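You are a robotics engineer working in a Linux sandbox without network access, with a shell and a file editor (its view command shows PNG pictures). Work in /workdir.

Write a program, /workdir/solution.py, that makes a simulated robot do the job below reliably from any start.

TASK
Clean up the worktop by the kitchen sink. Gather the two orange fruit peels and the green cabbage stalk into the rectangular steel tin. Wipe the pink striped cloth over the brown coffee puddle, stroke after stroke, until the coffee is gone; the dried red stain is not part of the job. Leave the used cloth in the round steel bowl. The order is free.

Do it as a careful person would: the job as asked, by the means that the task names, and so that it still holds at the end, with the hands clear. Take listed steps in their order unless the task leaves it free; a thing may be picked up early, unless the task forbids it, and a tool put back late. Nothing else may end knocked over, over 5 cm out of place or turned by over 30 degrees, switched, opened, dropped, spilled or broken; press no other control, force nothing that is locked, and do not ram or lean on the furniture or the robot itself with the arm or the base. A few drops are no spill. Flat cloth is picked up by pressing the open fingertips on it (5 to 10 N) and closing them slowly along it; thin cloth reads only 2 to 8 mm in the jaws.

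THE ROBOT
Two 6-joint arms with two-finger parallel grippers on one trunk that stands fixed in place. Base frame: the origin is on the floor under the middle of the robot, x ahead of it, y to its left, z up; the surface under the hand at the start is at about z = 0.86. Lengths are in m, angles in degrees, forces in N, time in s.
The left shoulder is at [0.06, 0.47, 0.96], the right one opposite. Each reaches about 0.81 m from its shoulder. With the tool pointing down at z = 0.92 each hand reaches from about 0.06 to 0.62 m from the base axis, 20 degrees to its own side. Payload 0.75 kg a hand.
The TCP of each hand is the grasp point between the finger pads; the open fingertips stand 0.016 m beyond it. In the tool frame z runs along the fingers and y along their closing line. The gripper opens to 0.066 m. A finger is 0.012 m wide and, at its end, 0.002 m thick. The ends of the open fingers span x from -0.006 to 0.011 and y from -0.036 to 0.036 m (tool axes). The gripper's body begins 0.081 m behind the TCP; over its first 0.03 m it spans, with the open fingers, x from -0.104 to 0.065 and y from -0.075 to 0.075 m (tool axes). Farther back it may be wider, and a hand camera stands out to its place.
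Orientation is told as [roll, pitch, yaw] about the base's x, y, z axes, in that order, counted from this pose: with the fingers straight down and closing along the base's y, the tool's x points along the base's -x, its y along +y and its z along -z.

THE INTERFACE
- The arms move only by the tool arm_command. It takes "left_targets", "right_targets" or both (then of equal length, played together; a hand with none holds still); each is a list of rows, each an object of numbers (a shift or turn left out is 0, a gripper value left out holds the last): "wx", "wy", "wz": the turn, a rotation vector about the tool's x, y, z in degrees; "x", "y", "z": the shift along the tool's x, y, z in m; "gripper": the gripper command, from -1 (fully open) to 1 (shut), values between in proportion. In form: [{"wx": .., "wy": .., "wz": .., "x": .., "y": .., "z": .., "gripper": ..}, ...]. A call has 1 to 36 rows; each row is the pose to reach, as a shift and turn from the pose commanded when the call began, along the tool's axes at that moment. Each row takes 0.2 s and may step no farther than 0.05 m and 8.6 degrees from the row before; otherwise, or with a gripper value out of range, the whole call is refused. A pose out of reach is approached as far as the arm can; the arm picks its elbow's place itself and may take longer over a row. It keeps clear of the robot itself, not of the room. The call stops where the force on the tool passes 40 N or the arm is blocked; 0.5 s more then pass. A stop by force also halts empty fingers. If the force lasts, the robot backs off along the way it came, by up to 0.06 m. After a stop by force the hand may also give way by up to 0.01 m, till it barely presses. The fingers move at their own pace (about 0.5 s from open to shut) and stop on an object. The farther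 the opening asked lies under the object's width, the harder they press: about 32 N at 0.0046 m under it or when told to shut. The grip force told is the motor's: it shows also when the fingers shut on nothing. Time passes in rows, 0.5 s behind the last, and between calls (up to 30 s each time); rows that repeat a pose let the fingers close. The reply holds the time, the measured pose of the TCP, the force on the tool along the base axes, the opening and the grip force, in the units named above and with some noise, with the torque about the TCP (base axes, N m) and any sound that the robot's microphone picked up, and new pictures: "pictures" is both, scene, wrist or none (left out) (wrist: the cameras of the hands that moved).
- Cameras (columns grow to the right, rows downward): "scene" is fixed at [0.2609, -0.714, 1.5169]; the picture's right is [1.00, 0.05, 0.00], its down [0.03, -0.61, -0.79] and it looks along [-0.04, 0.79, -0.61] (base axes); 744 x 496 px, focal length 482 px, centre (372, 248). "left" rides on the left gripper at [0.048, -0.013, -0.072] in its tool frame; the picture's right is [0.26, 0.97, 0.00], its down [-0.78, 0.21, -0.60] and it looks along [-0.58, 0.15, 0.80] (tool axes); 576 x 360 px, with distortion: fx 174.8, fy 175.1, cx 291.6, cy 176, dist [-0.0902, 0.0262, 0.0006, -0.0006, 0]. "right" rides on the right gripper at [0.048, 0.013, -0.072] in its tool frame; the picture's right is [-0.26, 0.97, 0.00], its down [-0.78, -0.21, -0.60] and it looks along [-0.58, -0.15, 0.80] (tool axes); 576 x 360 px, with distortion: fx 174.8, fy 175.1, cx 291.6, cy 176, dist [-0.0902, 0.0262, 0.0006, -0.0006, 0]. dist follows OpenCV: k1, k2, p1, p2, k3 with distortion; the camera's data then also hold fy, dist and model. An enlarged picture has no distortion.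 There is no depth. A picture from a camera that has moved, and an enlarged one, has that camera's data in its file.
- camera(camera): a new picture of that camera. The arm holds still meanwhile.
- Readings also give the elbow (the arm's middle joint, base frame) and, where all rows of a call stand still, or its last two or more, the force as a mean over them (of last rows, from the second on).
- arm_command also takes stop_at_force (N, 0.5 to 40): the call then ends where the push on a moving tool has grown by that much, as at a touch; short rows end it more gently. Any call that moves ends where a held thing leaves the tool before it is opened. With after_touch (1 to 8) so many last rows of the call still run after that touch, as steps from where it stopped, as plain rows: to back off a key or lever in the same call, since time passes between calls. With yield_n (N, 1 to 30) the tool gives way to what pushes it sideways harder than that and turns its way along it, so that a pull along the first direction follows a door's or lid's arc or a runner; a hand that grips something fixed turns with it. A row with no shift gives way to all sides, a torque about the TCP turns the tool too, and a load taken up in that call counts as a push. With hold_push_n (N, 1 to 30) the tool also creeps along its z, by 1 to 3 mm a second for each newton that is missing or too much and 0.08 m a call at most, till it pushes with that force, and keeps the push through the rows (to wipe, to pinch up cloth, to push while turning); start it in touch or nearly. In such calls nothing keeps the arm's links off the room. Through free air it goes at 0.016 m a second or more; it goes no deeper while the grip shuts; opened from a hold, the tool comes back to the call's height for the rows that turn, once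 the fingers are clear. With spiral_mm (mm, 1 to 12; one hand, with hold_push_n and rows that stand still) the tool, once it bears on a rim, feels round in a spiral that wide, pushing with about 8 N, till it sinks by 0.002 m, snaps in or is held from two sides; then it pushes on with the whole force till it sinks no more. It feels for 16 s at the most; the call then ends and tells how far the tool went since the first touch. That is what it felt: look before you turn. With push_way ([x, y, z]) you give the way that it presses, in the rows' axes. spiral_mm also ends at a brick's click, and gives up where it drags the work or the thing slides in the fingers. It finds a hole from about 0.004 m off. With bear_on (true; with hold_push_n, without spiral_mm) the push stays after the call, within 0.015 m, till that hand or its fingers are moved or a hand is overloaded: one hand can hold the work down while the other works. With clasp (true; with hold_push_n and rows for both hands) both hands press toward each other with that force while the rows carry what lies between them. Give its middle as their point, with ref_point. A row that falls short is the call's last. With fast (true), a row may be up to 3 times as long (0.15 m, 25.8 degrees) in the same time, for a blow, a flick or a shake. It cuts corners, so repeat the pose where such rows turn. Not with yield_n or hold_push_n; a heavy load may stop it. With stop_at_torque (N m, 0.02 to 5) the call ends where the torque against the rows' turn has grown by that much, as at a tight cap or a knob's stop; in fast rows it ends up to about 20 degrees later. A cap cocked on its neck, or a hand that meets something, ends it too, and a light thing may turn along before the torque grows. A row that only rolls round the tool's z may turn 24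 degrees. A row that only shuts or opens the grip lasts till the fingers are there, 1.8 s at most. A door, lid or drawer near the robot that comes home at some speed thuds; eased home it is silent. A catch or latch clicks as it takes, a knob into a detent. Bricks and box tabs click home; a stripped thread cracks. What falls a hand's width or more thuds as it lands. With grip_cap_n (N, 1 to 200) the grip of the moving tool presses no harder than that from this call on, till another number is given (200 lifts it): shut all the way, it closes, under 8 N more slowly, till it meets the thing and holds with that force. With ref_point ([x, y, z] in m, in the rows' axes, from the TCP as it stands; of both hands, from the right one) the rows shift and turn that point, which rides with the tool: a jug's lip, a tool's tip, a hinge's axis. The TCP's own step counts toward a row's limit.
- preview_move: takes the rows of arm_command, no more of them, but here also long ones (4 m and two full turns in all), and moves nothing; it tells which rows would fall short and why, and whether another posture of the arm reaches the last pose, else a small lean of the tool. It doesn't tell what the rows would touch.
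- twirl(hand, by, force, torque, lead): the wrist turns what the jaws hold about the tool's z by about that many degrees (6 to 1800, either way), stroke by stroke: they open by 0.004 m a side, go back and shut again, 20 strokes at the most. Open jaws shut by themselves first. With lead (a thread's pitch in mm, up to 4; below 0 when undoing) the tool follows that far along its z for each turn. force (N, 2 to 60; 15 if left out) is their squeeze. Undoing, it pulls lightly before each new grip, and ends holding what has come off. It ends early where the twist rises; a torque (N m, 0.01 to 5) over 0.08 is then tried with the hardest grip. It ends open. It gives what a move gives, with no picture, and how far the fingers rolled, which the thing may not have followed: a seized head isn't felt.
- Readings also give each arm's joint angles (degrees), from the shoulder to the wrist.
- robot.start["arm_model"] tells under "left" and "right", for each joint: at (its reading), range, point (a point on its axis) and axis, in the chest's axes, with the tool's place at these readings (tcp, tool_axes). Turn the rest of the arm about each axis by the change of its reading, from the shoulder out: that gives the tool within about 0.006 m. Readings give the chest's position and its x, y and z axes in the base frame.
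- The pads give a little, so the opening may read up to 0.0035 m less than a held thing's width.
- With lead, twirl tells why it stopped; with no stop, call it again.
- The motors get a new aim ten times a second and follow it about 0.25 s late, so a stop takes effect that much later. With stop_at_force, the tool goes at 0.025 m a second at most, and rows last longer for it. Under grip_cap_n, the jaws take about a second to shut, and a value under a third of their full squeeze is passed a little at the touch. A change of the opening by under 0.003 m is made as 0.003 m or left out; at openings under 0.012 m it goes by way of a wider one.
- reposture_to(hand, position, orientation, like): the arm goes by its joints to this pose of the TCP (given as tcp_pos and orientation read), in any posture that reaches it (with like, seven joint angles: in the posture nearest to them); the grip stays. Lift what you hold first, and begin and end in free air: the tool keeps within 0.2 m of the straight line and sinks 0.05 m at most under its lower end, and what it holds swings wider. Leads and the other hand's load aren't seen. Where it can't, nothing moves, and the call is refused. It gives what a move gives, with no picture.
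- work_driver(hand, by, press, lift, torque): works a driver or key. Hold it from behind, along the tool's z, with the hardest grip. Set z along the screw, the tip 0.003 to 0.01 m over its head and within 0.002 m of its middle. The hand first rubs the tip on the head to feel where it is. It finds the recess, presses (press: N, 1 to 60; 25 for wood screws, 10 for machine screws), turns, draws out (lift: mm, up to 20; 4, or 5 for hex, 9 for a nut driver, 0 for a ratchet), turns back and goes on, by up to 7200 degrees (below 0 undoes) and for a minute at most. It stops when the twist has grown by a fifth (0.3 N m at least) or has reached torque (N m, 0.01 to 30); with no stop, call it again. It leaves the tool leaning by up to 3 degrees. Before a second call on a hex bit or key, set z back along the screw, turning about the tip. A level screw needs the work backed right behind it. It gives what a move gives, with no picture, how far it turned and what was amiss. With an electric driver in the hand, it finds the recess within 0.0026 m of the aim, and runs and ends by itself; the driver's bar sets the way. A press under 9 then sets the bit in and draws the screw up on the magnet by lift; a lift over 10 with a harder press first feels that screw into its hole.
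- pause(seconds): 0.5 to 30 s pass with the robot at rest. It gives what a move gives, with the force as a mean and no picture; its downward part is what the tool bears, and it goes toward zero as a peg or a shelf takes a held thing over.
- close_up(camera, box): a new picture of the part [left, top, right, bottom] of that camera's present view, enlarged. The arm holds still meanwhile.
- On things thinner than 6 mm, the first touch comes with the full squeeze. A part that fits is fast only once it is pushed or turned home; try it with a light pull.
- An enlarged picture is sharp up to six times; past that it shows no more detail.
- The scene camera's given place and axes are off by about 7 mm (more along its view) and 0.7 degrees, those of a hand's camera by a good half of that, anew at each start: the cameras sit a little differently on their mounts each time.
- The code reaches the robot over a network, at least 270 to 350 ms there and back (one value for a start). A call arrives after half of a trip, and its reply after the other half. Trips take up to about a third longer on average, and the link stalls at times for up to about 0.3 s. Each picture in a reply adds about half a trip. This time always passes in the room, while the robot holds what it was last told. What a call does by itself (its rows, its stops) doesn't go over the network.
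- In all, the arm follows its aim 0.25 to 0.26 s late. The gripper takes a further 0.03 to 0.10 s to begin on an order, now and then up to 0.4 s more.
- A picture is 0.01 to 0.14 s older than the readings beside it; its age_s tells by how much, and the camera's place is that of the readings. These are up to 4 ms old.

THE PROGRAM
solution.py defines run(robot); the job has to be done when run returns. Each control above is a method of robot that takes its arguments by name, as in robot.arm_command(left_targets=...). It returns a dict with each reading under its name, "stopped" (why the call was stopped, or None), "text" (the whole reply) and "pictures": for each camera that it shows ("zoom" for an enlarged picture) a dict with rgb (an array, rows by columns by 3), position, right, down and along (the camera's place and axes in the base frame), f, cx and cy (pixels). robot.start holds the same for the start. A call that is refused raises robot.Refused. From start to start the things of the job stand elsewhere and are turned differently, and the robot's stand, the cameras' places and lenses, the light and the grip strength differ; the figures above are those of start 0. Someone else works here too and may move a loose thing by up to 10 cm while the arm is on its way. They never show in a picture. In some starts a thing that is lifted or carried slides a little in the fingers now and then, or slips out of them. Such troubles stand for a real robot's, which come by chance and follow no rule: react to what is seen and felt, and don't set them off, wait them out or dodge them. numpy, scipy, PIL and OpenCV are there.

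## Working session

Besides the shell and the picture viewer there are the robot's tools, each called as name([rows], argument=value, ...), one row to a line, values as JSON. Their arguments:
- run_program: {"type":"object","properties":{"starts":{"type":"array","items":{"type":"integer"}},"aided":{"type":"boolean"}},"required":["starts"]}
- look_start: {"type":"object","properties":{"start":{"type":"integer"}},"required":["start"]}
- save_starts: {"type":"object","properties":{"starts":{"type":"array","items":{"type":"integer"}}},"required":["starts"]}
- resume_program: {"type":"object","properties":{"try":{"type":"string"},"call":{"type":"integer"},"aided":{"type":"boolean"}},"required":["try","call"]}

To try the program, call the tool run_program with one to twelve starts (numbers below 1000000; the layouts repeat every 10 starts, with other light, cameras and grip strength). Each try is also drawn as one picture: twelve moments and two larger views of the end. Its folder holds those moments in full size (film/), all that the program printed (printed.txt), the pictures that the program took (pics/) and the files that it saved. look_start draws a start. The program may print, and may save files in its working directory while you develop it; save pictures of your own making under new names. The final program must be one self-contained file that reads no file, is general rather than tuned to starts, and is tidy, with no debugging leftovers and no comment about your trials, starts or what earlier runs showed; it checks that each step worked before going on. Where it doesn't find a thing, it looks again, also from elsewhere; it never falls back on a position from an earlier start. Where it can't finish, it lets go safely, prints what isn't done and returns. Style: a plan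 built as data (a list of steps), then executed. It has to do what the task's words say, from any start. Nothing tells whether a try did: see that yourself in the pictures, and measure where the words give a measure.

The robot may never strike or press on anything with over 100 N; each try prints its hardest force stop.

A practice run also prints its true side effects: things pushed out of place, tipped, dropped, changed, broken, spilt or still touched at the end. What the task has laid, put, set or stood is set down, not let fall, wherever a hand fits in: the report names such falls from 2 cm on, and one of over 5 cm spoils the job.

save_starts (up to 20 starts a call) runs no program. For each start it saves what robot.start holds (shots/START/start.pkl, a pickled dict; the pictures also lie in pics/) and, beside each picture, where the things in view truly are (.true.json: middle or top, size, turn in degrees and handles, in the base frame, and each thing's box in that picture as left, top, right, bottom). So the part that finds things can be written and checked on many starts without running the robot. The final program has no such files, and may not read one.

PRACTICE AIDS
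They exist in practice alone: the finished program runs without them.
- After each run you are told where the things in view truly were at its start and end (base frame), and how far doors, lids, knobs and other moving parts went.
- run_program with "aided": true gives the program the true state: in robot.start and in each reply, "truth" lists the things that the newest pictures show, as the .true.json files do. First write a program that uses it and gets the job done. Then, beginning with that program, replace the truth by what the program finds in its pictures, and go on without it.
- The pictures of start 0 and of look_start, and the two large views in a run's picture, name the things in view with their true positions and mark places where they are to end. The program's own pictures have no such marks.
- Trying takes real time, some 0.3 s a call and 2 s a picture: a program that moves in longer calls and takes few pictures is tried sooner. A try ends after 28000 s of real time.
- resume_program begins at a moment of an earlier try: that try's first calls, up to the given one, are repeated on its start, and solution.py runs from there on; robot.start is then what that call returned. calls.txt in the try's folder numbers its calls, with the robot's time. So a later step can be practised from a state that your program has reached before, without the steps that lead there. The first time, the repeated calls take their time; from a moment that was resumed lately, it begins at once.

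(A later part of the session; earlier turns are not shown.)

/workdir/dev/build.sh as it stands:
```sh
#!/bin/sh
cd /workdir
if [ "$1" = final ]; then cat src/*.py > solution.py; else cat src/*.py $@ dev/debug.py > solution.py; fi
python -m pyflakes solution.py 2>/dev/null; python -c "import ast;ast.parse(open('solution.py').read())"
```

```bash
cd /workdir && cat src/40_room.py src/50_arm.py
```

```text
# ---------------------------------------------------------------- keeping clear

@dataclass
class Pose:
    position: np.ndarray
    yaw: float = 0.0
    lean: float = 0.0
    roll: float = 0.0

    @property
    def tool(self):
        return hand_turn(self.yaw, self.lean, self.roll)

    @property
    def angles(self):
        return np.array([self.yaw, self.lean, self.roll])

    def moved(self, shift):
        return Pose(self.position + shift, self.yaw, self.lean, self.roll)

    def at_height(self, z):
        return Pose(at(self.position, z), self.yaw, self.lean, self.roll)

    def backed(self, distance):
        return self.moved(-distance * self.tool[:, 2])

    def raised_to(self, z):
        """Drawn back along the fingers up to this height."""
        return self.backed((self.position[2] - z) / self.tool[2, 2])

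    def way_to(self, other, step, swing):
        """Evenly spaced poses from here to the other, no farther apart than step and swing."""
        shift, turns = other.position - self.position, other.angles - self.angles
        count = int(np.ceil(max(norm(shift) / step, norm(turns) / swing, 1)))
        return [Pose(self.position + shift * part, *(self.angles + turns * part))
                for part in np.arange(1, count + 1) / count]


def shell(low, high, spacing):
    """Points on the faces of a box."""
    ticks = [np.linspace(a, b, int(np.ceil((b - a) / spacing)) + 1) for a, b in zip(low, high)]
    points = np.array(list(product(*ticks)))
    return points[np.any(np.isclose(points, low) | np.isclose(points, high), 1)]


GRIPPER_BODY = np.vstack([
    shell((-0.018, -0.075, -0.098), (0.018, 0.075, -0.070), 0.014),      # the fingers' rail
    shell((-0.033, -0.045, -0.125), (0.033, 0.045, -0.070), 0.018),      # motor
    shell((-0.104, -0.021, -0.128), (-0.033, 0.021, -0.081), 0.016),     # bracket
    shell((0.040, -0.027, -0.110), (0.068, 0.027, -0.068), 0.016),       # camera
    shell((-0.035, -0.035, -0.230), (0.035, 0.035, -0.125), 0.020)])     # wrist


@lru_cache(maxsize=64)
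def hand_points(gap):
    return np.vstack([finger_points(gap, -1), finger_points(gap, 1), GRIPPER_BODY])


@dataclass
class Block:
    """An upright box with rounded corners, and the room that the hand should leave it."""
    frame: Thing
    half: tuple
    heights: tuple
    margin: float
    radius: float = 0.0

    def distance(self, points):
        flat = np.abs(self.frame.local(points)) - self.half
        beside = np.linalg.norm(flat.clip(0), axis=-1) + flat.max(-1).clip(None, 0) - self.radius
        above = np.maximum(self.heights[0] - points[..., 2], points[..., 2] - self.heights[1])
        return np.hypot(beside.clip(0), above.clip(0)) + np.maximum(beside, above).clip(None, 0)


def appliances(corner):
    """The fixed things behind the work strip, placed from the corner of the steriliser's door."""
    def block(x, y, z):
        return Block(Thing(corner + [np.mean(x), np.mean(y)]), (np.ptp(x) / 2, np.ptp(y) / 2), TOP + np.array(z), 0.022)

    return [block((0.0, 0.4), (0.0, 0.335), (0.0, 0.36)),                # steriliser
            block((-0.038, 0.01), (0.022, 0.038), (0.085, 0.22)),        # its handle
            block((0.006, 0.4), (-0.41, -0.16), (0.0, 0.22)),            # dryer
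            block((-0.006, 0.4), (-0.41, -0.16), (0.22, 0.36)),          # its lid
            block((0.03, 0.4), (-0.16, 0.0), (0.2, 0.36))]               # the gap between: too narrow for the arm


def tin_block(tin):
    return Block(tin, TIN[:2] / 2, (TOP - 0.1, TOP + TIN[2]), 0.014)


def bowl_block(bowl):
    return Block(bowl, (0, 0), (TOP - 0.1, TOP + BOWL_HEIGHT), 0.014, BOWL_RADIUS)


def scrap_block(scrap):
    return Block(scrap, SCRAP[:2] / 2 - 0.014, (TOP - 0.1, TOP + SCRAP[2]), 0.006, 0.012)


def tin_walls(tin):
    """The tin's four walls as a hand inside meets them."""
    sides = [((way * (TIN[0] / 2 + 0.047), 0), (0.05, 0.1)) for way in (-1, 1)]
    sides += [((0, way * (TIN[1] / 2 + 0.047)), (0.1, 0.05)) for way in (-1, 1)]
    return [Block(Thing(tin.place(middle), tin.yaw), half, (TOP - 0.1, TOP + TIN[2]), 0.006) for middle, half in sides]


def crowding(poses, gap, blocks):
    """For each pose, how hard the hand is pressed for room: 0 with all margins kept, 1 or more in touch."""
    points = hand_points(gap) @ np.array([pose.tool.T for pose in poses])
    points += np.array([pose.position for pose in poses])[:, None]
    cuts = [1 - block.distance(points).min(1) / block.margin for block in blocks]
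    cuts.append(1 - (points[:, -len(GRIPPER_BODY):, 2].min(1) - TOP) / 0.018)
    return np.sum(np.clip(cuts, 0, None) ** 2, 0)


@dataclass
class Aim:
    """A pose to come down to, with the opening to come with and how much speaks against it."""
    pose: Pose
    gap: float
    cost: float
    tight: float = 0.0

    @property
    def badness(self):
        return self.cost + self.tight

    def approach(self):
        """The poses on the way down, the last of them the aim itself."""
        return [self.pose.raised_to(self.pose.position[2] + rise) for rise in (0.075, 0.05, 0.024, 0.0)]


def plumb_line(aim):
    return [aim.pose.moved(rise * UP) for rise in (0.1, 0.06, 0.03, 0.0)]


def best_aim(aims, blocks, arm):
    """The best of the aims that the arm can come straight down to; None if all are too tight."""
    best, bound = None, 3.0
    for aim in sorted(aims, key=lambda aim: aim.cost):
        if aim.cost >= bound:
            break
        if aim.cost + crowding([aim.pose], aim.gap, blocks)[0] < bound:
            poses = plumb_line(aim)
            aim.tight = crowding(poses, aim.gap, blocks).max()
            if aim.badness < bound and arm.reaches(poses[0]) and arm.reaches(poses[-1]):
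                best, bound = aim, aim.badness
    return best


def yaws_along(yaw, yaw_range):
    return [turned for turned in wrap(yaw) + np.arange(-360, 361, 180) if yaw_range[0] <= turned <= yaw_range[1]]


def resting_pose(point, yaw, lean, roll, gap):
    """The pose with the lower fingertip level with a point, and a scrap lying there between the pads."""
    tool = hand_turn(yaw, lean, roll)
    height = -min(tool[2] @ (x, y, TIP) for x in (-0.006, 0.010) for y in (-gap / 2, gap / 2))
    pad = tool @ [0.002 - 0.004 * np.sign(lean) * (lean / 40) ** 2, 0, 0]
    pad = pad + tool[:, 2] * (SCRAP[2] / 2 - height - pad[2]) / tool[2, 2]
    return Pose(point + at(-pad[:2], height), yaw, lean, roll)


def grasp(scrap, skew, lean, roll, aside, along):
    """A way to take a scrap. Best is upright, squarely across it and by its middle. In a tight place the hand
    may lean and roll, take it askew (degrees), stand aside so that one finger draws it to the other,
    or take it somewhat along its length (millimetres)."""
    askew, skews = abs(wrap(skew, 180)), (0, 15, 30, 45, 60, 90)
    width = np.interp(askew, skews, (0.031, 0.033, 0.039, 0.047, 0.053, 0.058))
    most_aside, most_along = max((OPEN - width) / 2 - 0.007, 0), 0.012 * max(1 - askew / 45, 0)
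    aside, along = np.clip(aside / 1000, -most_aside, most_aside), np.clip(along / 1000, -most_along, most_along)
    yaw, lean = scrap.yaw + skew, np.clip(lean, -46, 37)
    gap = round(min(width + 0.018 + 2 * abs(aside), OPEN), 3)
    point = at(scrap.xy + aside * heading(yaw + 90) + along * heading(yaw), TOP)
    upper_tip = ((gap + width) / 2 + abs(aside)) * np.sin(np.radians(abs(roll)))
    cost = (np.interp(askew, skews, (0.0, 0.03, 0.12, 0.3, 0.6, 0.6)) + 0.06 * (lean / 40) ** 2
            + 0.25 * (upper_tip / 0.01) ** 3 + 0.001 * abs(roll) + 3 * abs(aside) + 6 * abs(along)
            + 0.01 * abs(yaw + 20) / 180)
    return Aim(resting_pose(point, yaw, lean, roll, gap), gap, cost)


def best_grasp(scrap, blocks, arm):
    """The best way to take a scrap: sought roughly at each yaw of the hand, then finely from the best of these."""
    def weighed(knobs):
        aim = grasp(scrap, *knobs)
        poses = aim.approach()
        aim.tight = crowding(poses, aim.gap, blocks).max()
        if aim.cost + aim.tight > 3 or not (arm.reaches(poses[0]) and arm.reaches(poses[-1])):
            aim.cost += 9
        return aim

    def badness(knobs):
        return weighed(knobs).badness

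    leans = list(product((0, -15, 15, -28, 26, -44, 35), (0, -8, 8)))
    rough = [min((np.array([skew, lean, roll, 0.0, 0.0]) for lean, roll in leans), key=badness)
             for skew in range(-360, 361, 15) if arm.yaw_range[0] <= scrap.yaw + skew <= arm.yaw_range[1]]
    rough.sort(key=badness)
    if badness(rough[0]) < 0.02:
        return weighed(rough[0])
    steps = np.vstack([np.zeros(5), np.diag([6, 5, 4, 4, 6])])
    fine = [minimize(badness, knobs, method='Nelder-Mead',
                     options={'initial_simplex': knobs + steps, 'xatol': 0.5, 'fatol': 0.005}) for knobs in rough[:8]]
    return weighed(min(fine, key=lambda fit: fit.fun).x)


def open_spot(scrap, pose, corner, loose):
    """The shift by which to draw a scrap, held in this pose, to a spot with room all round."""
    def cost(spot):
        path = pose.way_to(pose.moved(spot - at(scrap.xy, TOP)), 0.015, 6.0)
        hemmed = sum(max(1 - block.distance(spot) / 0.06, 0) ** 2 for block in loose)
        return crowding(path, OPEN, appliances(corner) + loose).mean() + hemmed + abs(spot[0] - corner[0] + 0.135) + abs(spot[1] - scrap.xy[1])

    spots = [np.array([corner[0] - back, scrap.xy[1] + side, TOP])
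             for back, side in product((0.11, 0.135, 0.16), np.linspace(-0.06, 0.06, 9))]
    return min(spots, key=cost) - at(scrap.xy, TOP)


def deposits(tin, filled, held, gap, yaw_range):
    """Ways to set a scrap down in the tin, with the jaws closing along it.
    filled: the two ends along the tin and the top of each scrap in it. held: the scrap's middle in the tool frame."""
    for slot, drop in product(np.linspace(-0.04, 0.04, 17), (0.002, 0.012)):
        below = [top for near, far, top in filled if near < slot + gap / 2 and far > slot - gap / 2]
        ground = max(below + [TOP + 0.004])
        place = 0.1 + 2 * abs(slot) if below else 4 * (0.04 - abs(slot))      # fill the ends, heap up the middle
        for yaw, lean, roll in product(yaws_along(tin.yaw + 90, yaw_range), range(-20, 21, 10), range(-10, 11, 5)):
            cost = (16 * drop + 8 * (ground - TOP) + place + 0.15 * abs(lean) / 20
                    + 0.04 * (roll / 10) ** 2 + 0.01 * abs(yaw + 20) / 180)
            pose = resting_pose(at(tin.place((slot, 0)), ground + drop), yaw, lean, roll, gap)
            aside = tin.local(pose.position + pose.tool @ held)[1]
            yield Aim(pose.moved(at(-aside * heading(tin.yaw + 90), 0)), gap, cost)


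def cloth_poses(xy, z, gap, reach):
    """Upright poses over a spot or within reach of it, with the jaws closing across the strip."""
    for shift in product(np.linspace(-reach, reach, 9), repeat=2):
        yield Aim(Pose(at(xy + np.array(shift), z), -90.0), gap, 8 * norm(shift))


# ---------------------------------------------------------------- the arms

class Setback(Exception):
    """A step did not work out; it may be tried again."""


class Arm:
    """One arm. Each joint reads a little off, which puts the hand some degrees and millimetres out.
    The offsets are worked out from the kitchen's straight edges in pictures and from touching the worktop,
    and the camera's true place from the fingertips that it sees."""

    def __init__(self, robot, side):
        self.robot, self.side = robot, side
        self.sign = 1 if side == 'left' else -1
        self.yaw_range = sorted((-215 * self.sign, 105 * self.sign))
        self.reply = start = robot.start
        self.chain = Chain(start['arm_model'][side], np.array(start['chest position']), start['chest axes'])
        self.offsets = np.zeros(7)      # of the six joints, and of all heights
        self.clues = [(slope, 0.0, 0.006, False) for slope in self.slopes()[:3]]
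        self.has_touched = False
        self.backdrop = 0.0             # the brightest of the fingertip maps, in which only the fingers stay dark
        self.shifts = []                # findings of how far the camera sits off its given place
        self._take_in(start['pictures'][side], square=True)

    def reading(self, name):
        return self.reply[f'{self.side}_{name}']

    @property
    def gap(self):
        return self.reading('finger_gap')

    @property
    def read_tool(self):
        return turn('xyz', self.reading('orientation')) @ FINGERS_DOWN

    def slopes(self):
        """How the offsets shift (three rows) and turn (three rows) the hand in this posture."""
        jacobian = self.chain.forward(np.radians(self.reading('joint angles'))[self.chain.used])[2]
        return np.c_[jacobian, [0, 0, 1, 0, 0, 0]]

    @property
    def pose(self):
        error = self.slopes() @ self.offsets
        tool = Rotation.from_rotvec(error[3:]).as_matrix() @ self.read_tool
        yaw, lean, roll = Rotation.from_matrix(tool @ FINGERS_DOWN).as_euler('ZYX', degrees=True)
        middle = np.mean(self.yaw_range)
        return Pose(self.reading('tcp_pos') + error[:3], middle + wrap(yaw - middle), lean, roll)

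    @property
    def tcp(self):
        return self.pose.position

    def _learn(self, clues):
        """Fits the offsets to all clues: slope, error, its spread, and whether it may be plain wrong."""
        self.clues += clues
        slope, error, spread, doubtful = map(np.array, zip(*self.clues))
        prior, weight = np.diag(1 / np.array([0.06] * 6 + [0.004]) ** 2), 1 / spread ** 2
        for _ in range(10):
            self.offsets = np.linalg.solve((slope.T * weight) @ slope + prior, slope.T @ (weight * error))
            weight = 1 / (spread ** 2 + doubtful * (slope @ self.offsets - error) ** 2)

    def note_touch(self, miss):
        """The hand bears on the worktop, yet seems so much higher than that."""
        slope = self.slopes()[2]
        self._learn([(slope, slope @ self.offsets - miss, 0.0015, False)])
        self.has_touched = True

    def reaches(self, pose):
        joints = self.chain.solve(pose.position, pose.tool, self.chain.rest + np.radians([0, 0, 0, 0, 0, self.sign * pose.yaw]))
        low, high = self.chain.range.T
        return joints is not None and min(*(joints - low), *(high - joints)) > np.radians(6)

    def _take_in(self, picture, square):
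        view = View(picture, np.array(self.reading('tcp_pos')), self.read_tool, self.gap)
        view.balance(TOP, (0.25, -0.55), (0.42, 0.5))
        if square:
            self._learn([(slope, error, 0.01, True) for slope, error in zip(self.slopes()[3:], squaring_turn(view))])
        if square and self.gap > OPEN - 0.001 and len(self.shifts) < 5:
            self.backdrop = np.maximum(self.backdrop, fingertip_map(view))
            shift = camera_shift(view, self.backdrop)
            self.shifts += [] if shift is None else [shift]
        if self.shifts:
            view.eye = view.eye + view.tool @ np.median(self.shifts, 0)
            view.clear = view.past_fingers(self.gap, margin=0.001)
        return view.as_from(self.tcp, self.pose.tool)

    def look(self, square=False):
        """A new view. square: it shows enough of the kitchen to learn the hand's turn from."""
        self.reply = {**self.reply, **self.robot.camera(camera=self.side)}
        return self._take_in(self.reply['pictures'][self.side], square)

    def play(self, rows, **options):
        self.reply = self.robot.arm_command(**{f'{self.side}_targets': rows}, **options)
        return self.reply['stopped']

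    def rows(self, poses, gap=None):
        now, rows = self.pose, []
        for pose in poses:
            shift = self.read_tool.T @ (pose.position - now.position)
            swing = Rotation.from_matrix(now.tool.T @ pose.tool).as_rotvec(degrees=True)
            rows.append(dict(zip(('x', 'y', 'z', 'wx', 'wy', 'wz'), map(float, np.r_[shift, swing]))))
            if gap is not None:
                rows[-1]['gripper'] = grip_value(gap)
        return rows

    def glide(self, pose, step, gap=None, **options):
        """Goes straight to a pose, step by step; tells why it was stopped, if it was."""
        while True:
            way = self.pose.way_to(pose, step, 6.0)
            stopped = self.play(self.rows(way[:24], gap), **options)
            if stopped or len(way) <= 24:
                return stopped

    def _unhindered(self, stopped):
        if stopped:
            raise Setback(f'the {self.side} hand was stopped: {stopped}')

    def move(self, pose, step=0.022, gap=None):
        self._unhindered(self.glide(pose, step, gap))

    def follow(self, poses, step, **options):
        """Goes through several poses without a halt."""
        way = [pose for a, b in zip([self.pose] + poses, poses) for pose in a.way_to(b, step, 6.0)]
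        for first in range(0, len(way), 36):
            self._unhindered(self.play(self.rows(way[first:first + 36]), **options))

    def settle(self, pose, slack=0.002):
        """Makes up for a sideways miss. The joints lag the way they last moved, so each
        correction is a small hop, which ends going down like the move that is to follow."""
        for _ in range(3):
            if norm(np.cross(pose.position - self.tcp, pose.tool[:, 2])) < slack and norm(pose.angles - self.pose.angles) < 2.5:
                return
            top = pose.backed(0.022)
            self.follow([top, top, pose], 0.009)

    def travel(self, goal, blocks, retreat, gap=None):
        """Goes to a pose by the shortest of a few ways that keeps clear of the blocks.
        retreat: an x up to which the hand can turn freely."""
        def above(pose, z):
            return pose.raised_to(z) if pose.position[2] < z else pose

        def drawn_in(pose):
            return pose.moved(np.array([min(retreat - pose.position[0], 0), 0, 0]))

        def worst(way):
            poses = [p for a, b in zip([here] + way, way) for p in a.way_to(b, 0.012, 6.0)]
            return crowding(poses, max(self.gap, gap or 0), blocks).max()

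        here = self.pose
        out, back = above(here, CARRY), above(goal, CARRY)
        ways = [[goal], [out, back, goal], [out, drawn_in(out), back, goal], [out, drawn_in(back), back, goal],
                [out, drawn_in(out), drawn_in(back), back, goal]]
        if min(here.position[2], goal.position[2]) < CARRY - 0.02:
            del ways[0]
        for pose in min(ways, key=lambda way: worst(way) + 0.01 * len(way)):
            if norm(pose.position - self.tcp) > 0.004 or norm(pose.angles - self.pose.angles) > 3:
                self.move(pose, gap=gap)

    def set_gap(self, gap, **options):
        self.play([{'gripper': grip_value(gap)}] * 2, **options)

    def sink(self, pose, force):
        """Sinks toward a pose until it is there or bears on something; tells whether it bears on something.
        Friction can feel like a touch, so it goes on until a further try gets no deeper."""
        for _ in range(4):
            level = self.tcp[2]
            stopped = self.glide(pose, 0.004, stop_at_force=force)
            if 'left the tool' in (stopped or '') or self.tcp[2] < pose.position[2] + 0.004:
                return False
            if level - self.tcp[2] < 0.002:
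                break
        return True

    def press_on(self, force):
        """Creeps on along the fingers with a light push, which the joints' friction does not stop."""
        self.play([{}] * 12, hold_push_n=force)


def grip_value(gap):
    return float(np.clip(1 - 2 * gap / OPEN, -1, 1))
```

```bash
cd /workdir && cat src/60_job.py src/90_run.py
```

```text
# ---------------------------------------------------------------- the job

class Job:
    """What is known of the worktop, and the steps that work on it."""

    def __init__(self, robot):
        self.left, self.right = Arm(robot, 'left'), Arm(robot, 'right')
        self.corner = None          # of the steriliser's door
        self.tin = self.bowl = None
        self.scraps = []            # those last seen outside the tin
        self.filled = []            # the ends along the tin and the top of those in it
        self.gathered = 0           # how many have gone into it
        self.taken = None           # the scrap in the left hand as it lay, and the hand's pose then
        self.puddle = None          # the bounds of the coffee

    # ---- getting about

    def rims(self):
        return [block(thing) for block, thing in ((tin_block, self.tin), (bowl_block, self.bowl)) if thing]

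    def travel(self, arm, pose, gap=None):
        arm.travel(pose, appliances(self.corner) + self.rims(), self.corner[0] - 0.16, gap)

    def lookout(self, arm, y):
        """A pose high over the front of the worktop, from which the hand sees the whole strip."""
        return Pose(np.array([self.corner[0] - 0.19, y, TOP + 0.25]), -15.0 * arm.sign, -12.0)

    def look_from(self, arm, offset, gap=OPEN):
        """A view from the lookout that lies so far left of the door's corner."""
        self.travel(arm, self.lookout(arm, self.corner[1] + offset), gap)
        return arm.look(square=True)

    def strip(self, y, reach, inset=0.0):
        """Bounds of the free strip of worktop around y."""
        return np.array([self.corner[0] - 0.22 + inset, y - reach]), np.array([self.corner[0] + 0.01 - inset, y + reach])

    def over_tin(self, arm):
        return self.tin is not None and np.all(np.abs(self.tin.local(arm.tcp)) < TIN[:2] / 2)

    def withdraw(self):
        """Lifts both hands out of what they were doing, the way they came."""
        for arm in (self.left, self.right):
            here = arm.pose
            if here.position[2] < CARRY - 0.02:
                arm.glide(here.at_height(CARRY) if self.over_tin(arm) else here.raised_to(CARRY), 0.01)

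    def find_appliances(self):
        self.right.move(Pose(np.array([0.24, -0.35, TOP + 0.26]), 15.0, -15.0))
        for y, lean in ((0.1, -15), (0.02, -15), (0.18, -15), (0.1, -28)):
            self.left.move(Pose(np.array([0.24, y, TOP + 0.26]), -15.0, lean))
            self.corner = find_door(self.left.look(square=True))
            if self.corner is not None:
                return
        raise Setback('the appliances were not seen')

    # ---- the scraps

    def note_things(self, view):
        """Notes the door, the tin, the bowl and the scraps that a view from a lookout shows.
        Tells whether the tin was among them."""
        y, corner = view.eye[1], find_door(view)
        if corner is not None and norm(corner - self.corner) < 0.02:
            self.corner = corner
        tin = find_tin(view, *self.strip(y + 0.05, 0.22, 0.03))
        if tin.score > 0.33:
            front = (self.tin or tin).yaw
            self.tin = replace(tin, yaw=front + wrap(tin.yaw - front, 180))
        bowl = find_bowl(view, *self.strip(y - 0.1, 0.2, 0.05))
        if bowl.score > 0.3:
            self.bowl = bowl
        mirrors = [(self.tin.place(tin_outline()[:, :2] * 1.08), TIN[2])] if self.tin else []
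        mirrors += [(self.bowl.place(bowl_outline()[:, :2] * 1.04), BOWL_HEIGHT)] if self.bowl else []
        self.scraps = find_scraps(view, *self.strip(y, 0.25), mirrors)
        return tin.score > 0.33

    def find_vessels(self):
        for offset in (-0.12, 0.1, 0.22, -0.2, 0.0):
            self.note_things(self.look_from(self.left, offset))
            if self.tin and self.bowl and offset > 0:
                return
        if not self.tin:
            raise Setback('the tin was not seen')

    def scraps_in_sight(self):
        """Looks along the strip until it sees scraps outside the tin."""
        for offset in (0.02, 0.15, -0.12, 0.28):
            self.note_things(self.look_from(self.left, offset))
            if self.scraps:
                break
        return self.scraps

    def loose_things(self, but):
        return self.rims() + [scrap_block(scrap) for scrap in self.scraps if scrap is not but]

    def choose_grasp(self):
        """A scrap that the hand has room for, and how to take it. Those in front go first, which makes room."""
        choices, fixed = [], appliances(self.corner)
        for scrap in sorted(self.scraps, key=lambda scrap: scrap.xy[0]):
            aim = best_grasp(scrap, fixed + self.loose_things(scrap), self.left)
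            if aim.badness < 3 and crowding(aim.approach(), aim.gap, fixed).max() < 1:
                choices.append((scrap, aim))
                if aim.badness < 0.2:
                    break
        if not choices:
            raise Setback('the hand has no room at any scrap')
        return min(choices, key=lambda choice: choice[1].badness)

    def come_down_on(self, scrap, aim):
        """Brings the fingers close above the aim, following the scrap by eye. Tells where the scrap lies."""
        arm = self.left

        def sight(known, slack):
            found = [s for s in find_scraps(arm.look(), known.xy - 0.05, known.xy + 0.05)
                     if s.kind == known.kind and norm(s.xy - known.xy) < slack and abs(wrap(s.yaw - known.yaw, 180)) < 25]
            if not found:
                raise Setback('the scrap is no longer where it was')
            seen = max(found, key=lambda s: s.score)
            aim.pose = aim.pose.moved(at(seen.xy - known.xy, 0))
            return seen

        self.travel(arm, aim.approach()[0], aim.gap)
        scrap = sight(scrap, 0.013 if aim.tight > 0.1 else 0.025)
        arm.follow(aim.approach()[1:3], 0.01)
        scrap = sight(scrap, 0.012)
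        arm.settle(aim.approach()[2])
        return scrap

    def grip(self, scrap, aim):
        arm = self.left
        scrap = self.come_down_on(scrap, aim)
        touched = arm.sink(aim.pose.backed(-0.02), 5.0)
        if arm.tcp[2] - aim.pose.position[2] > 0.005:
            arm.press_on(3.0)
        miss = arm.tcp[2] - aim.pose.position[2]
        if miss > (0.007 if arm.has_touched else 0.016):
            raise Setback('the fingers did not come down as far as they should')
        arm.set_gap(0.0, grip_cap_n=5.0)
        if not 0.008 < arm.gap < aim.gap - 0.002:
            arm.set_gap(aim.gap)
            raise Setback('the fingers did not close on the scrap')
        if touched:
            arm.note_touch(miss)
        self.taken = replace(scrap, yaw=arm.pose.yaw if arm.gap < SCRAP[1] + 0.004 else scrap.yaw), arm.pose

    def draw_out(self, scrap):
        """Draws the gripped scrap along the worktop into the open, and lets it go there."""
        arm, self.taken = self.left, None
        shift = open_spot(scrap, arm.pose, self.corner, self.loose_things(scrap))
        arm.glide(arm.pose.moved(shift + 0.008 * UP), 0.008)
        arm.set_gap(min(arm.gap + 0.02, OPEN) if arm.gap > 0.008 else OPEN)

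    def pick(self):
        """Takes a scrap up; tells whether there was one. One that can only be had aslant is drawn out first."""
        arm = self.left
        for may_draw in (True, False):
            if not self.scraps_in_sight():
                return False
            scrap, aim = self.choose_grasp()
            self.grip(scrap, aim)
            if not may_draw or (abs(aim.pose.lean) < 19 and abs(aim.pose.roll) < 9 and arm.gap < SCRAP[1] + 0.002):
                break
            self.draw_out(scrap)
        arm.move(arm.pose.backed(0.025), 0.01)
        arm.move(arm.pose.raised_to(CARRY), 0.015)
        return True

    def holds_scrap(self):
        if self.taken and self.left.gap < 0.008:
            self.taken = None
            self.gathered += self.over_tin(self.left)
        return self.taken is not None

    def scrap_in_hand(self, view):
        """The middle of the held scrap in the tool frame."""
        scrap, pose = self.taken
        seen = fit_scrap(view.as_from(pose.position, pose.tool), scrap)
        if not self.holds_scrap():
            raise Setback('the scrap is no longer in the hand')
        return pose.tool.T @ (at((seen if seen.score > 0.3 else scrap).xy, TOP + SCRAP[2] / 2) - pose.position)

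    def tin_has_moved(self):
        """Looks for the tin anew, past the scrap in the hand; tells whether it is somewhere else now."""
        known = self.tin
        for aside in (-0.12, 0.12, -0.2, 0.2):
            if self.note_things(self.look_from(self.left, known.xy[1] - self.corner[1] + aside, None)):
                return norm(self.tin.xy - known.xy) > 0.012
        raise Setback('the tin was not seen')

    def follow_tin(self, pose, least, doubt):
        """Fits the tin's rim from close above, and tells where that puts a pose over the tin.
        doubt: a fit that scores less than least means that the tin was moved."""
        known = self.tin
        tin = fit_rim(self.left.look(), tin_outline(), TOP + TIN[2], known, trust=0.0005)
        if tin.score >= least:
            self.tin = tin
        elif doubt:
            raise Setback('the tin does not seem to be where it was')
        xy = self.tin.place(known.local(pose.position))
        return replace(pose, position=at(xy, pose.position[2]), yaw=pose.yaw + self.tin.yaw - known.yaw)

    def deposit(self, doubt):
        """Sets the held scrap down in the tin."""
        arm = self.left
        width, held = arm.gap, self.scrap_in_hand(arm.look())
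        gap = min(width + 0.009, OPEN)
        aim = best_aim(deposits(self.tin, self.filled, held, gap, arm.yaw_range),
                       appliances(self.corner) + tin_walls(self.tin), arm)
        if not aim or crowding(plumb_line(aim), gap, appliances(self.corner)).max() > 0.7:
            raise Setback('the hand has no room over the tin')
        low = max(TOP + TIN[2] + TIP + 0.024, aim.pose.position[2] + 0.02)
        self.travel(arm, aim.pose.at_height(TOP + 0.17))
        aim.pose = self.follow_tin(aim.pose, 0.35, doubt)
        arm.move(aim.pose.at_height(low), 0.012)
        aim.pose = self.follow_tin(aim.pose, 0.26, doubt)
        arm.settle(aim.pose.at_height(low))
        arm.sink(aim.pose, 8.0)
        if arm.tcp[2] - aim.pose.position[2] > 0.016:
            raise Setback('the scrap did not go down into the tin')
        middle = arm.tcp + arm.pose.tool @ held
        arm.set_gap(gap)
        self.taken, self.gathered = None, self.gathered + 1
        place = self.tin.local(middle)[0]
        self.filled.append((place - width / 2, place + width / 2, middle[2] + SCRAP[2] / 2 - 0.003))
        arm.move(arm.pose.at_height(CARRY + 0.01), 0.01)

    def gather_scrap(self):
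        """Takes one scrap to the tin; tells whether there was one."""
        if self.holds_scrap():
            self.deposit(doubt=self.tin_has_moved())
        elif self.pick():
            self.deposit(doubt=True)
        else:
            return False
        return True

    def gather_the_rest(self):
        """Makes sure that no scrap is left outside the tin, and that none is missing."""
        if all(self.gather_scrap() for _ in range(3)):
            raise Setback('there are still scraps outside the tin')
        if self.gathered < 3:
            raise Setback(f'only {self.gathered} of the scraps went into the tin, and no other is in sight')

    def park_left(self):
        """Takes the hand out of the way. A scrap that it could not get rid of is set down where it lay."""
        arm = self.left
        if self.holds_scrap():
            _, pose = self.taken
            self.travel(arm, pose.raised_to(TOP + 0.09))
            arm.sink(pose, 8.0)
            arm.set_gap(arm.gap + 0.01)
            self.taken = None
        self.travel(arm, self.lookout(arm, self.corner[1] + 0.28))

    # ---- the cloth

    def search(self, find, what, offsets):
        """The points of a patch on the worktop, from the first lookout that sees it whole, else from the best."""
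        sights = []
        for offset in offsets:
            view = self.look_from(self.right, offset)
            sights.append(find(view, *self.strip(view.eye[1], 0.3)))
            if sights[-1][1] < 0.04:
                break
        points, _ = min(sights, key=lambda sight: sight[1])
        if points is None:
            raise Setback(f'{what} was not seen')
        return points

    def find_puddle(self):
        points = self.search(find_coffee, 'the coffee', (-0.47, -0.35, -0.58, -0.25))
        self.puddle = points.min(0), points.max(0)

    def holds_cloth(self):
        return 0.001 < self.right.gap < 0.02 and self.right.reading('grasp_force') > 2

    def cloth_pose(self, xy, gap=0.0, reach=0.04, rims=True):
        """The right hand down on the worktop at a spot, or as near to it as there is room."""
        blocks = appliances(self.corner) + (self.rims() if rims else [])
        aim = best_aim(cloth_poses(xy, TOP + TIP + 0.002, gap, reach), blocks, self.right)
        if not aim or aim.tight > 0.8:
            raise Setback('the right hand has no room there')
        return aim.pose

    def pinch_cloth(self):
        """Pinches the cloth up by its middle, unless the hand has it already."""
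        arm = self.right
        if self.holds_cloth():
            return
        cloth = self.search(find_cloth, 'the cloth', (-0.32, -0.42, -0.22, -0.55, -0.12))
        pose = self.cloth_pose(cloth.mean(0), OPEN, 0.06)
        self.travel(arm, pose.at_height(TOP + 0.15), OPEN)
        arm.move(pose.at_height(TOP + 0.055), 0.015)
        view = arm.look()
        seen, _ = find_cloth(view, cloth.min(0) - 0.05, cloth.max(0) + 0.05)
        expected = cloth[view.sample(np.c_[cloth, np.full(len(cloth), TOP)][None])[1][0]]
        if seen is None or norm(seen.mean(0) - expected.mean(0)) > 0.02:
            raise Setback('the cloth is no longer where it was')
        arm.sink(pose.moved(-0.02 * UP), 8.0)
        closing = [-1.0] * 6 + list(np.linspace(-1, 1, 16)) + [1.0] * 3
        arm.play([{'gripper': float(value)} for value in closing], hold_push_n=7.0)
        if not self.holds_cloth():
            raise Setback('the fingers did not catch the cloth')

    def lower_cloth(self, pose):
        """Brings the held cloth down on the worktop, trailing it so that it spreads."""
        self.travel(self.right, pose.moved(np.array([0, 0.04, 0.13])))
        self.right.follow([pose.moved(np.array([0, 0.04, 0.08])), pose.moved(0.03 * UP)], 0.012)
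        self.right.sink(pose.moved(-0.02 * UP), 8.0)

    def stroke(self, low, high, count):
        """Draws the cloth to and fro along the strip, in three lanes over these bounds."""
        arm = self.right
        middle, reach = (low + high) / 2, (high - low) / 2
        lanes = [[self.cloth_pose(middle + (lane * max(reach[0] - 0.012, 0.008), end * (reach[1] + 0.065)))
                  for end in (1, -1, 1)] for lane in (0, -1, 1)]
        if arm.tcp[2] > TOP + 0.04 or crowding(arm.pose.way_to(lanes[0][0], 0.02, 6.0), OPEN, self.rims()).max() > 0:
            self.lower_cloth(lanes[0][0])
        for pair in range(count // 2):
            here = arm.pose
            arm.follow([replace(here, position=at(end.position, here.position[2])) for end in lanes[pair % 3]],
                       0.018, hold_push_n=5.0)
            if not self.holds_cloth():
                raise Setback('the cloth slipped out of the fingers')

    def look_aside(self, y):
        """A view for things that lie left or right of y: the hanging cloth hides what is straight ahead."""
        self.travel(self.right, Pose(np.array([self.corner[0] - 0.135, y, TOP + 0.2]), 0.0, -5.0))
        return self.right.look()

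    def coffee_left(self):
        """The points of the puddle that still show a film of coffee."""
        low, high = self.puddle
        for aside in (0.17, 0.22, -0.15, 0.12):
            film = coffee_film(self.look_aside((low[1] + high[1]) / 2 + aside), low - 0.015, high + 0.015)
            if film is not None:
                return film
        raise Setback('the wiped spot could not be seen')

    def wipe(self):
        """Wipes, looks at the spot, and goes on wiping while any coffee shows."""
        (low, high), count = self.puddle, 12
        for _ in range(3):
            self.pinch_cloth()
            self.stroke(low, high, count)
            film = self.coffee_left()
            if not len(film):
                return
            low, high, count = film.min(0), film.max(0), 6
        raise Setback('some coffee is still there')

    def bowl_again(self, view):
        """Finds the bowl anew; tells how far it lies from where it was thought to be."""
        known = self.bowl.xy if self.bowl else self.corner - (0.11, 0.15)
        bowl = find_bowl(view, *self.strip(known[1], 0.13, 0.05))
        if bowl.score > 0.3:
            self.bowl = bowl
        return norm(bowl.xy - known) if self.bowl and bowl.score > 0.15 else np.inf

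    def lower_into_bowl(self):
        arm = self.right
        for aside in (-0.16, -0.24, -0.1, 0.14):
            if self.bowl_again(self.look_aside((self.bowl.xy[1] if self.bowl else self.corner[1] - 0.15) + aside)) < 0.02:
                break
        if not self.bowl:
            raise Setback('the bowl was not seen')
        self.travel(arm, self.cloth_pose(self.bowl.xy, 0.04, 0.03, rims=False).at_height(TOP + 0.17))
        if self.bowl_again(arm.look()) > 0.025:
            raise Setback('the bowl is no longer where it was')
        pose = self.cloth_pose(self.bowl.xy, 0.04, 0.03, rims=False)
        arm.move(pose.at_height(TOP + 0.13), 0.01)
        if self.bowl_again(arm.look()) > 0.025:
            raise Setback('the bowl is no longer where it was')
        arm.sink(pose.moved(0.012 * UP), 10.0)
        if arm.tcp[2] > pose.position[2] + 0.04:
            raise Setback('the cloth did not go down into the bowl')
        arm.set_gap(0.04)
        arm.move(arm.pose.at_height(TOP + 0.15), 0.01)

    def cloth_is_in_bowl(self):
        view = self.look_from(self.right, self.bowl.xy[1] - self.corner[1] if self.bowl else -0.15)
        self.bowl_again(view)
        return self.bowl is not None and lies_in_bowl(view, self.bowl)

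    def lay_cloth(self):
        if self.holds_cloth() or not self.cloth_is_in_bowl():
            self.pinch_cloth()
            self.lower_into_bowl()
            if not self.cloth_is_in_bowl():
                raise Setback('the cloth does not lie in the bowl')

    def park_right(self):
        """Takes the hand out of the way. If it still has the cloth, that is laid on the worktop."""
        if self.holds_cloth():
            self.lower_cloth(self.cloth_pose(self.corner - (0.11, 0.4)))
            self.right.set_gap(0.04)
        self.travel(self.right, self.lookout(self.right, self.corner[1] - 0.4))


# ---------------------------------------------------------------- the plan

@dataclass
class Step:
    name: str
    action: Callable
    tries: int = 3
    needs: str = 'find the appliances'      # the earlier step without which it can't be done


PLAN = [
    Step('find the appliances', Job.find_appliances, tries=2),
    Step('find the tin', Job.find_vessels, tries=2),
    Step('gather the first scrap', Job.gather_scrap, tries=5, needs='find the tin'),
    Step('gather the second scrap', Job.gather_scrap, tries=5, needs='gather the first scrap'),
    Step('gather the third scrap', Job.gather_scrap, tries=5, needs='gather the second scrap'),
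    Step('make sure that no scrap is left', Job.gather_the_rest, needs='gather the third scrap'),
    Step('take the left hand away', Job.park_left),
    Step('find the coffee', Job.find_puddle, tries=2),
    Step('wipe the coffee up', Job.wipe, tries=4, needs='find the coffee'),
    Step('leave the cloth in the bowl', Job.lay_cloth, tries=5, needs='find the coffee'),
    Step('take the right hand away', Job.park_right),
]


def attempt(robot, job, step):
    """Tries a step until it has worked or its tries are used up; tells whether it has worked."""
    for _ in range(step.tries):
        try:
            step.action(job)
            return True
        except (Setback, robot.Refused) as setback:
            print(f'{step.name}: {setback}')
            job.withdraw()
    return False


def run(robot):
    job, undone = Job(robot), []
    for step in PLAN:
        if step.needs in undone or not attempt(robot, job, step):
            undone.append(step.name)
    print('Not done: ' + '; '.join(undone) if undone else 'All done.')
```

```bash
cd /workdir && cat dev/debug.py && dev/build.sh && echo built && cat dev/lg.py
```

```text
# ======== development wrapper (not part of the final program) ========
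import pickle as _pk, traceback as _tb, sys as _sys, time as _time
_LOG = []
_run = run
def note(*a, **k):
    _LOG.append(('note', a, k))
class _Proxy:
    def __init__(s, r):
        s._r = r; s.start = r.start; s.Refused = r.Refused; _LOG.append(('start', '', {}, r.start))
    def __getattr__(s, name):
        f = getattr(s._r, name)
        def call(**kw):
            fr = _sys._getframe(1); st = []
            while fr is not None and fr.f_code.co_name != 'run':
                st.append(fr.f_code.co_name); fr = fr.f_back
            out = f(**kw)
            _LOG.append((name, '/'.join(st[::-1]), kw, out))
            return out
        return call
def _plain(o):
    if hasattr(o, '__dataclass_fields__'): return {k: _plain(getattr(o, k)) for k in o.__dataclass_fields__}
    if isinstance(o, (list, tuple)): return [_plain(x) for x in o[:12]]
    if isinstance(o, np.ndarray) and o.size > 40: return ('array', o.shape, o.mean(0) if o.ndim == 2 else None)
    return o
def _spy(name):
    f = globals()[name]
    def g(*a, **k):
        r = f(*a, **k); note(name, _plain(r)); return r
    globals()[name] = g
for _n in ('find_tin', 'find_bowl', 'find_scraps', 'find_door', 'best_aim', 'best_grasp', 'find_patch', 'coffee_film', 'lies_in_bowl'):
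    if _n in globals(): _spy(_n)
_take = Arm._take_in
def _take_in(self, picture, square):
    v = _take(self, picture, square)
    note('view', dict(side=self.side, off=self.offsets, true=(v.tcp, v.tool), white=v.white, tcp=np.array(self.reading('tcp_pos')), tool=self.read_tool, gap=self.gap, angles=self.pose.angles, mount=np.median(self.shifts,0) if self.shifts else np.zeros(3)))
    return v
Arm._take_in = _take_in
_touch = Arm.note_touch
def _note_touch(self, miss):
    _touch(self, miss); note('touch', f'miss {miss*1000:.1f} offsets {np.degrees(self.offsets[:6]).round(1)} {self.offsets[6]*1000:.1f}')
Arm.note_touch = _note_touch
def run(robot):
    t0 = _time.process_time()
    try:
        _run(_Proxy(robot))
    except Exception:
        print(_tb.format_exc()[-900:])
    finally:
        _pk.dump(_LOG, open('log.pkl', 'wb'))
        print('cpu %.0f s' % (_time.process_time() - t0))

_follow = Job.follow_tin
_fit = fit_rim
def fit_rim(view, outline, z, guess, trust=0.0):
    r = _fit(view, outline, z, guess, trust)
    if trust: note('find_tin', _plain(r))
    return r
built
import sys,glob,os; sys.path.insert(0,'/workdir/dev')
from load import *
def rundir(r):
    r=str(r)
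    if os.path.isdir(f'/workdir/runs/{r}'): return f'/workdir/runs/{r}'
    return sorted(glob.glob(f'/workdir/runs/*_start{r}'))[-1]
def load(r): return pickle.load(open(rundir(r)+'/log.pkl','rb'))
def f3(v,k=1000): return '('+','.join('%d'%round(x*k) for x in v)+')'
def th(d): return 'None' if d is None else f"{d['kind'][:1]}{f3(d['xy'])}{d['yaw']:.0f}° s{d['score']:.2f}"
def fmt(n,r):
    if n in('find_tin','find_bowl'): return th(r)
    if n=='find_scraps': return ' '.join(th(x) for x in r)
    if n in('best_aim','best_grasp'): return 'None' if r is None else f"{f3(r['pose']['position'])} {r['pose']['yaw']:.0f},{r['pose']['lean']:.0f},{r['pose']['roll']:.0f} c{r['cost']*1000:.1f} t{r['tight']*1000:.1f}"
    if n=='view': return f"tilt {None if r['tilt'] is None else np.degrees(r['tilt']).round(1)} h {r['h']*1000:.1f}"
    return str(r)[:150]
SH={'fruit peel':'p','cabbage stalk':'s','steel loaf tin':'T','scrap bowl':'B','dish cloth':'C'}
def truth(o): return ' '.join(f"{SH[t['name']]}{f3(t['centre'])}{t.get('yaw','')}"+(f"^{t['tilt']}" if t.get('tilt') else '') for t in o.get('truth',[]) if t['name'] in SH)
def dump(r,a=0,b=10**6,skip=('travel','settle')):
    L=load(r); k=0; pic=-1; last=''
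    for e in L:
        if e[0]=='note':
            if a<=k<=b and e[1][0]!='view': print('      ',e[1][0],fmt(*e[1]))
            continue
        n,st,kw,o=e
        if n=='start': continue
        k+=1
        if n=='camera': pic+=1
        if not a<=k<=b: continue
        s=[x for x in st.split('/') if x not in('play','glide','move','run','<lambda>','<genexpr>','<listcomp>')]
        if n=='camera':
            t=truth(o); print(k,f'PIC{pic}','/'.join(s[-3:-1]),'TRUE '+t if t!=last else ''); last=t; continue
        if s and s[-1] in skip and not o['stopped']: continue
        h='left' if 'left_targets' in kw else 'right'
        print(k,h[0],'/'.join(s[-2:]),f3(o[h+'_tcp_pos']),f3(o[h+'_orientation'],1),'F',f3(o[h+'_contact_force'],1),'g%.1f/%.0f'%(o[h+'_finger_gap']*1000,o[h+'_grasp_force']),(o['stopped'] or '').split(';')[0].replace('the force on the tool changed by as much as was asked','force').replace('stopped in ',''))
def vws(r):
    L=load(r); out=[]; o=None
    for e in L:
        if e[0] in('camera',): o=e[3]; st=e[1]; pend=True
        elif e[0]=='note' and e[1][0]=='view' and o is not None and pend:
            d=e[1][1]; p=o['pictures'][d['side']]
            v=View(p,d['tcp'],d['tool'],d['gap']).as_from(*d['true']); v.eye=v.eye+v.tool@d.get('mount',np.zeros(3)); v.white=d['white']; v.clear=v.past_fingers(d['gap'],0.001) if np.any(d.get('mount',0)) else v.clear; v.st=st; v.d=d; v.o=o; v.notes=[]; out.append(v); pend=False
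        elif e[0]=='note' and out: out[-1].notes.append(e[1])
    return out
def overlay(v,k=1):
    im=cv2.resize(v.rgb,None,fx=k,fy=k,interpolation=cv2.INTER_CUBIC)
    def dr(xy,z,c): cv2.polylines(im,[((v.project(np.c_[xy,np.full(len(xy),z)]).clip(-2000,2000)+.5)*k*8-4).astype(np.int32)],True,c,1,cv2.LINE_AA,3)
    def dense(P): return np.vstack([np.linspace(a,b,8) for a,b in zip(P,np.roll(P,-1,0))])
    for n,r in v.notes:
        if n=='find_tin': dr(dense(rect(r['xy'],r['yaw'],0.157,0.072)),TOP+TIN[2],(255,255,0) if r['score']>0.3 else (255,0,0))
        if n=='find_bowl': dr(r['xy']+bowl_outline()[:,:2],TOP+BOWL_HEIGHT,(0,255,255) if r['score']>0.27 else (255,0,0))
        if n=='find_scraps':
            for s in r: dr(Thing(s['xy'],s['yaw']).place(SCRAP_OUTLINE),TOP+0.014,(0,0,255))
    return im
def sheet(r,sel=None,cols=3,k=1,path='/workdir/dev/z.png'):
    V=vws(r); ims=[]
    for i in (range(len(V)) if sel is None else sel):
        if i>=len(V): continue
        im=overlay(V[i],k); cv2.putText(im,f"{i} {'/'.join(V[i].st.split('/')[-3:-1])}",(4,im.shape[0]-8),0,0.5,(255,255,0),1); ims.append(im)
    mont(ims,cols,path)
if __name__=='__main__':
    dump(sys.argv[1],*map(int,sys.argv[2:4]),skip=() if len(sys.argv)>4 else ('travel','settle'))
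```

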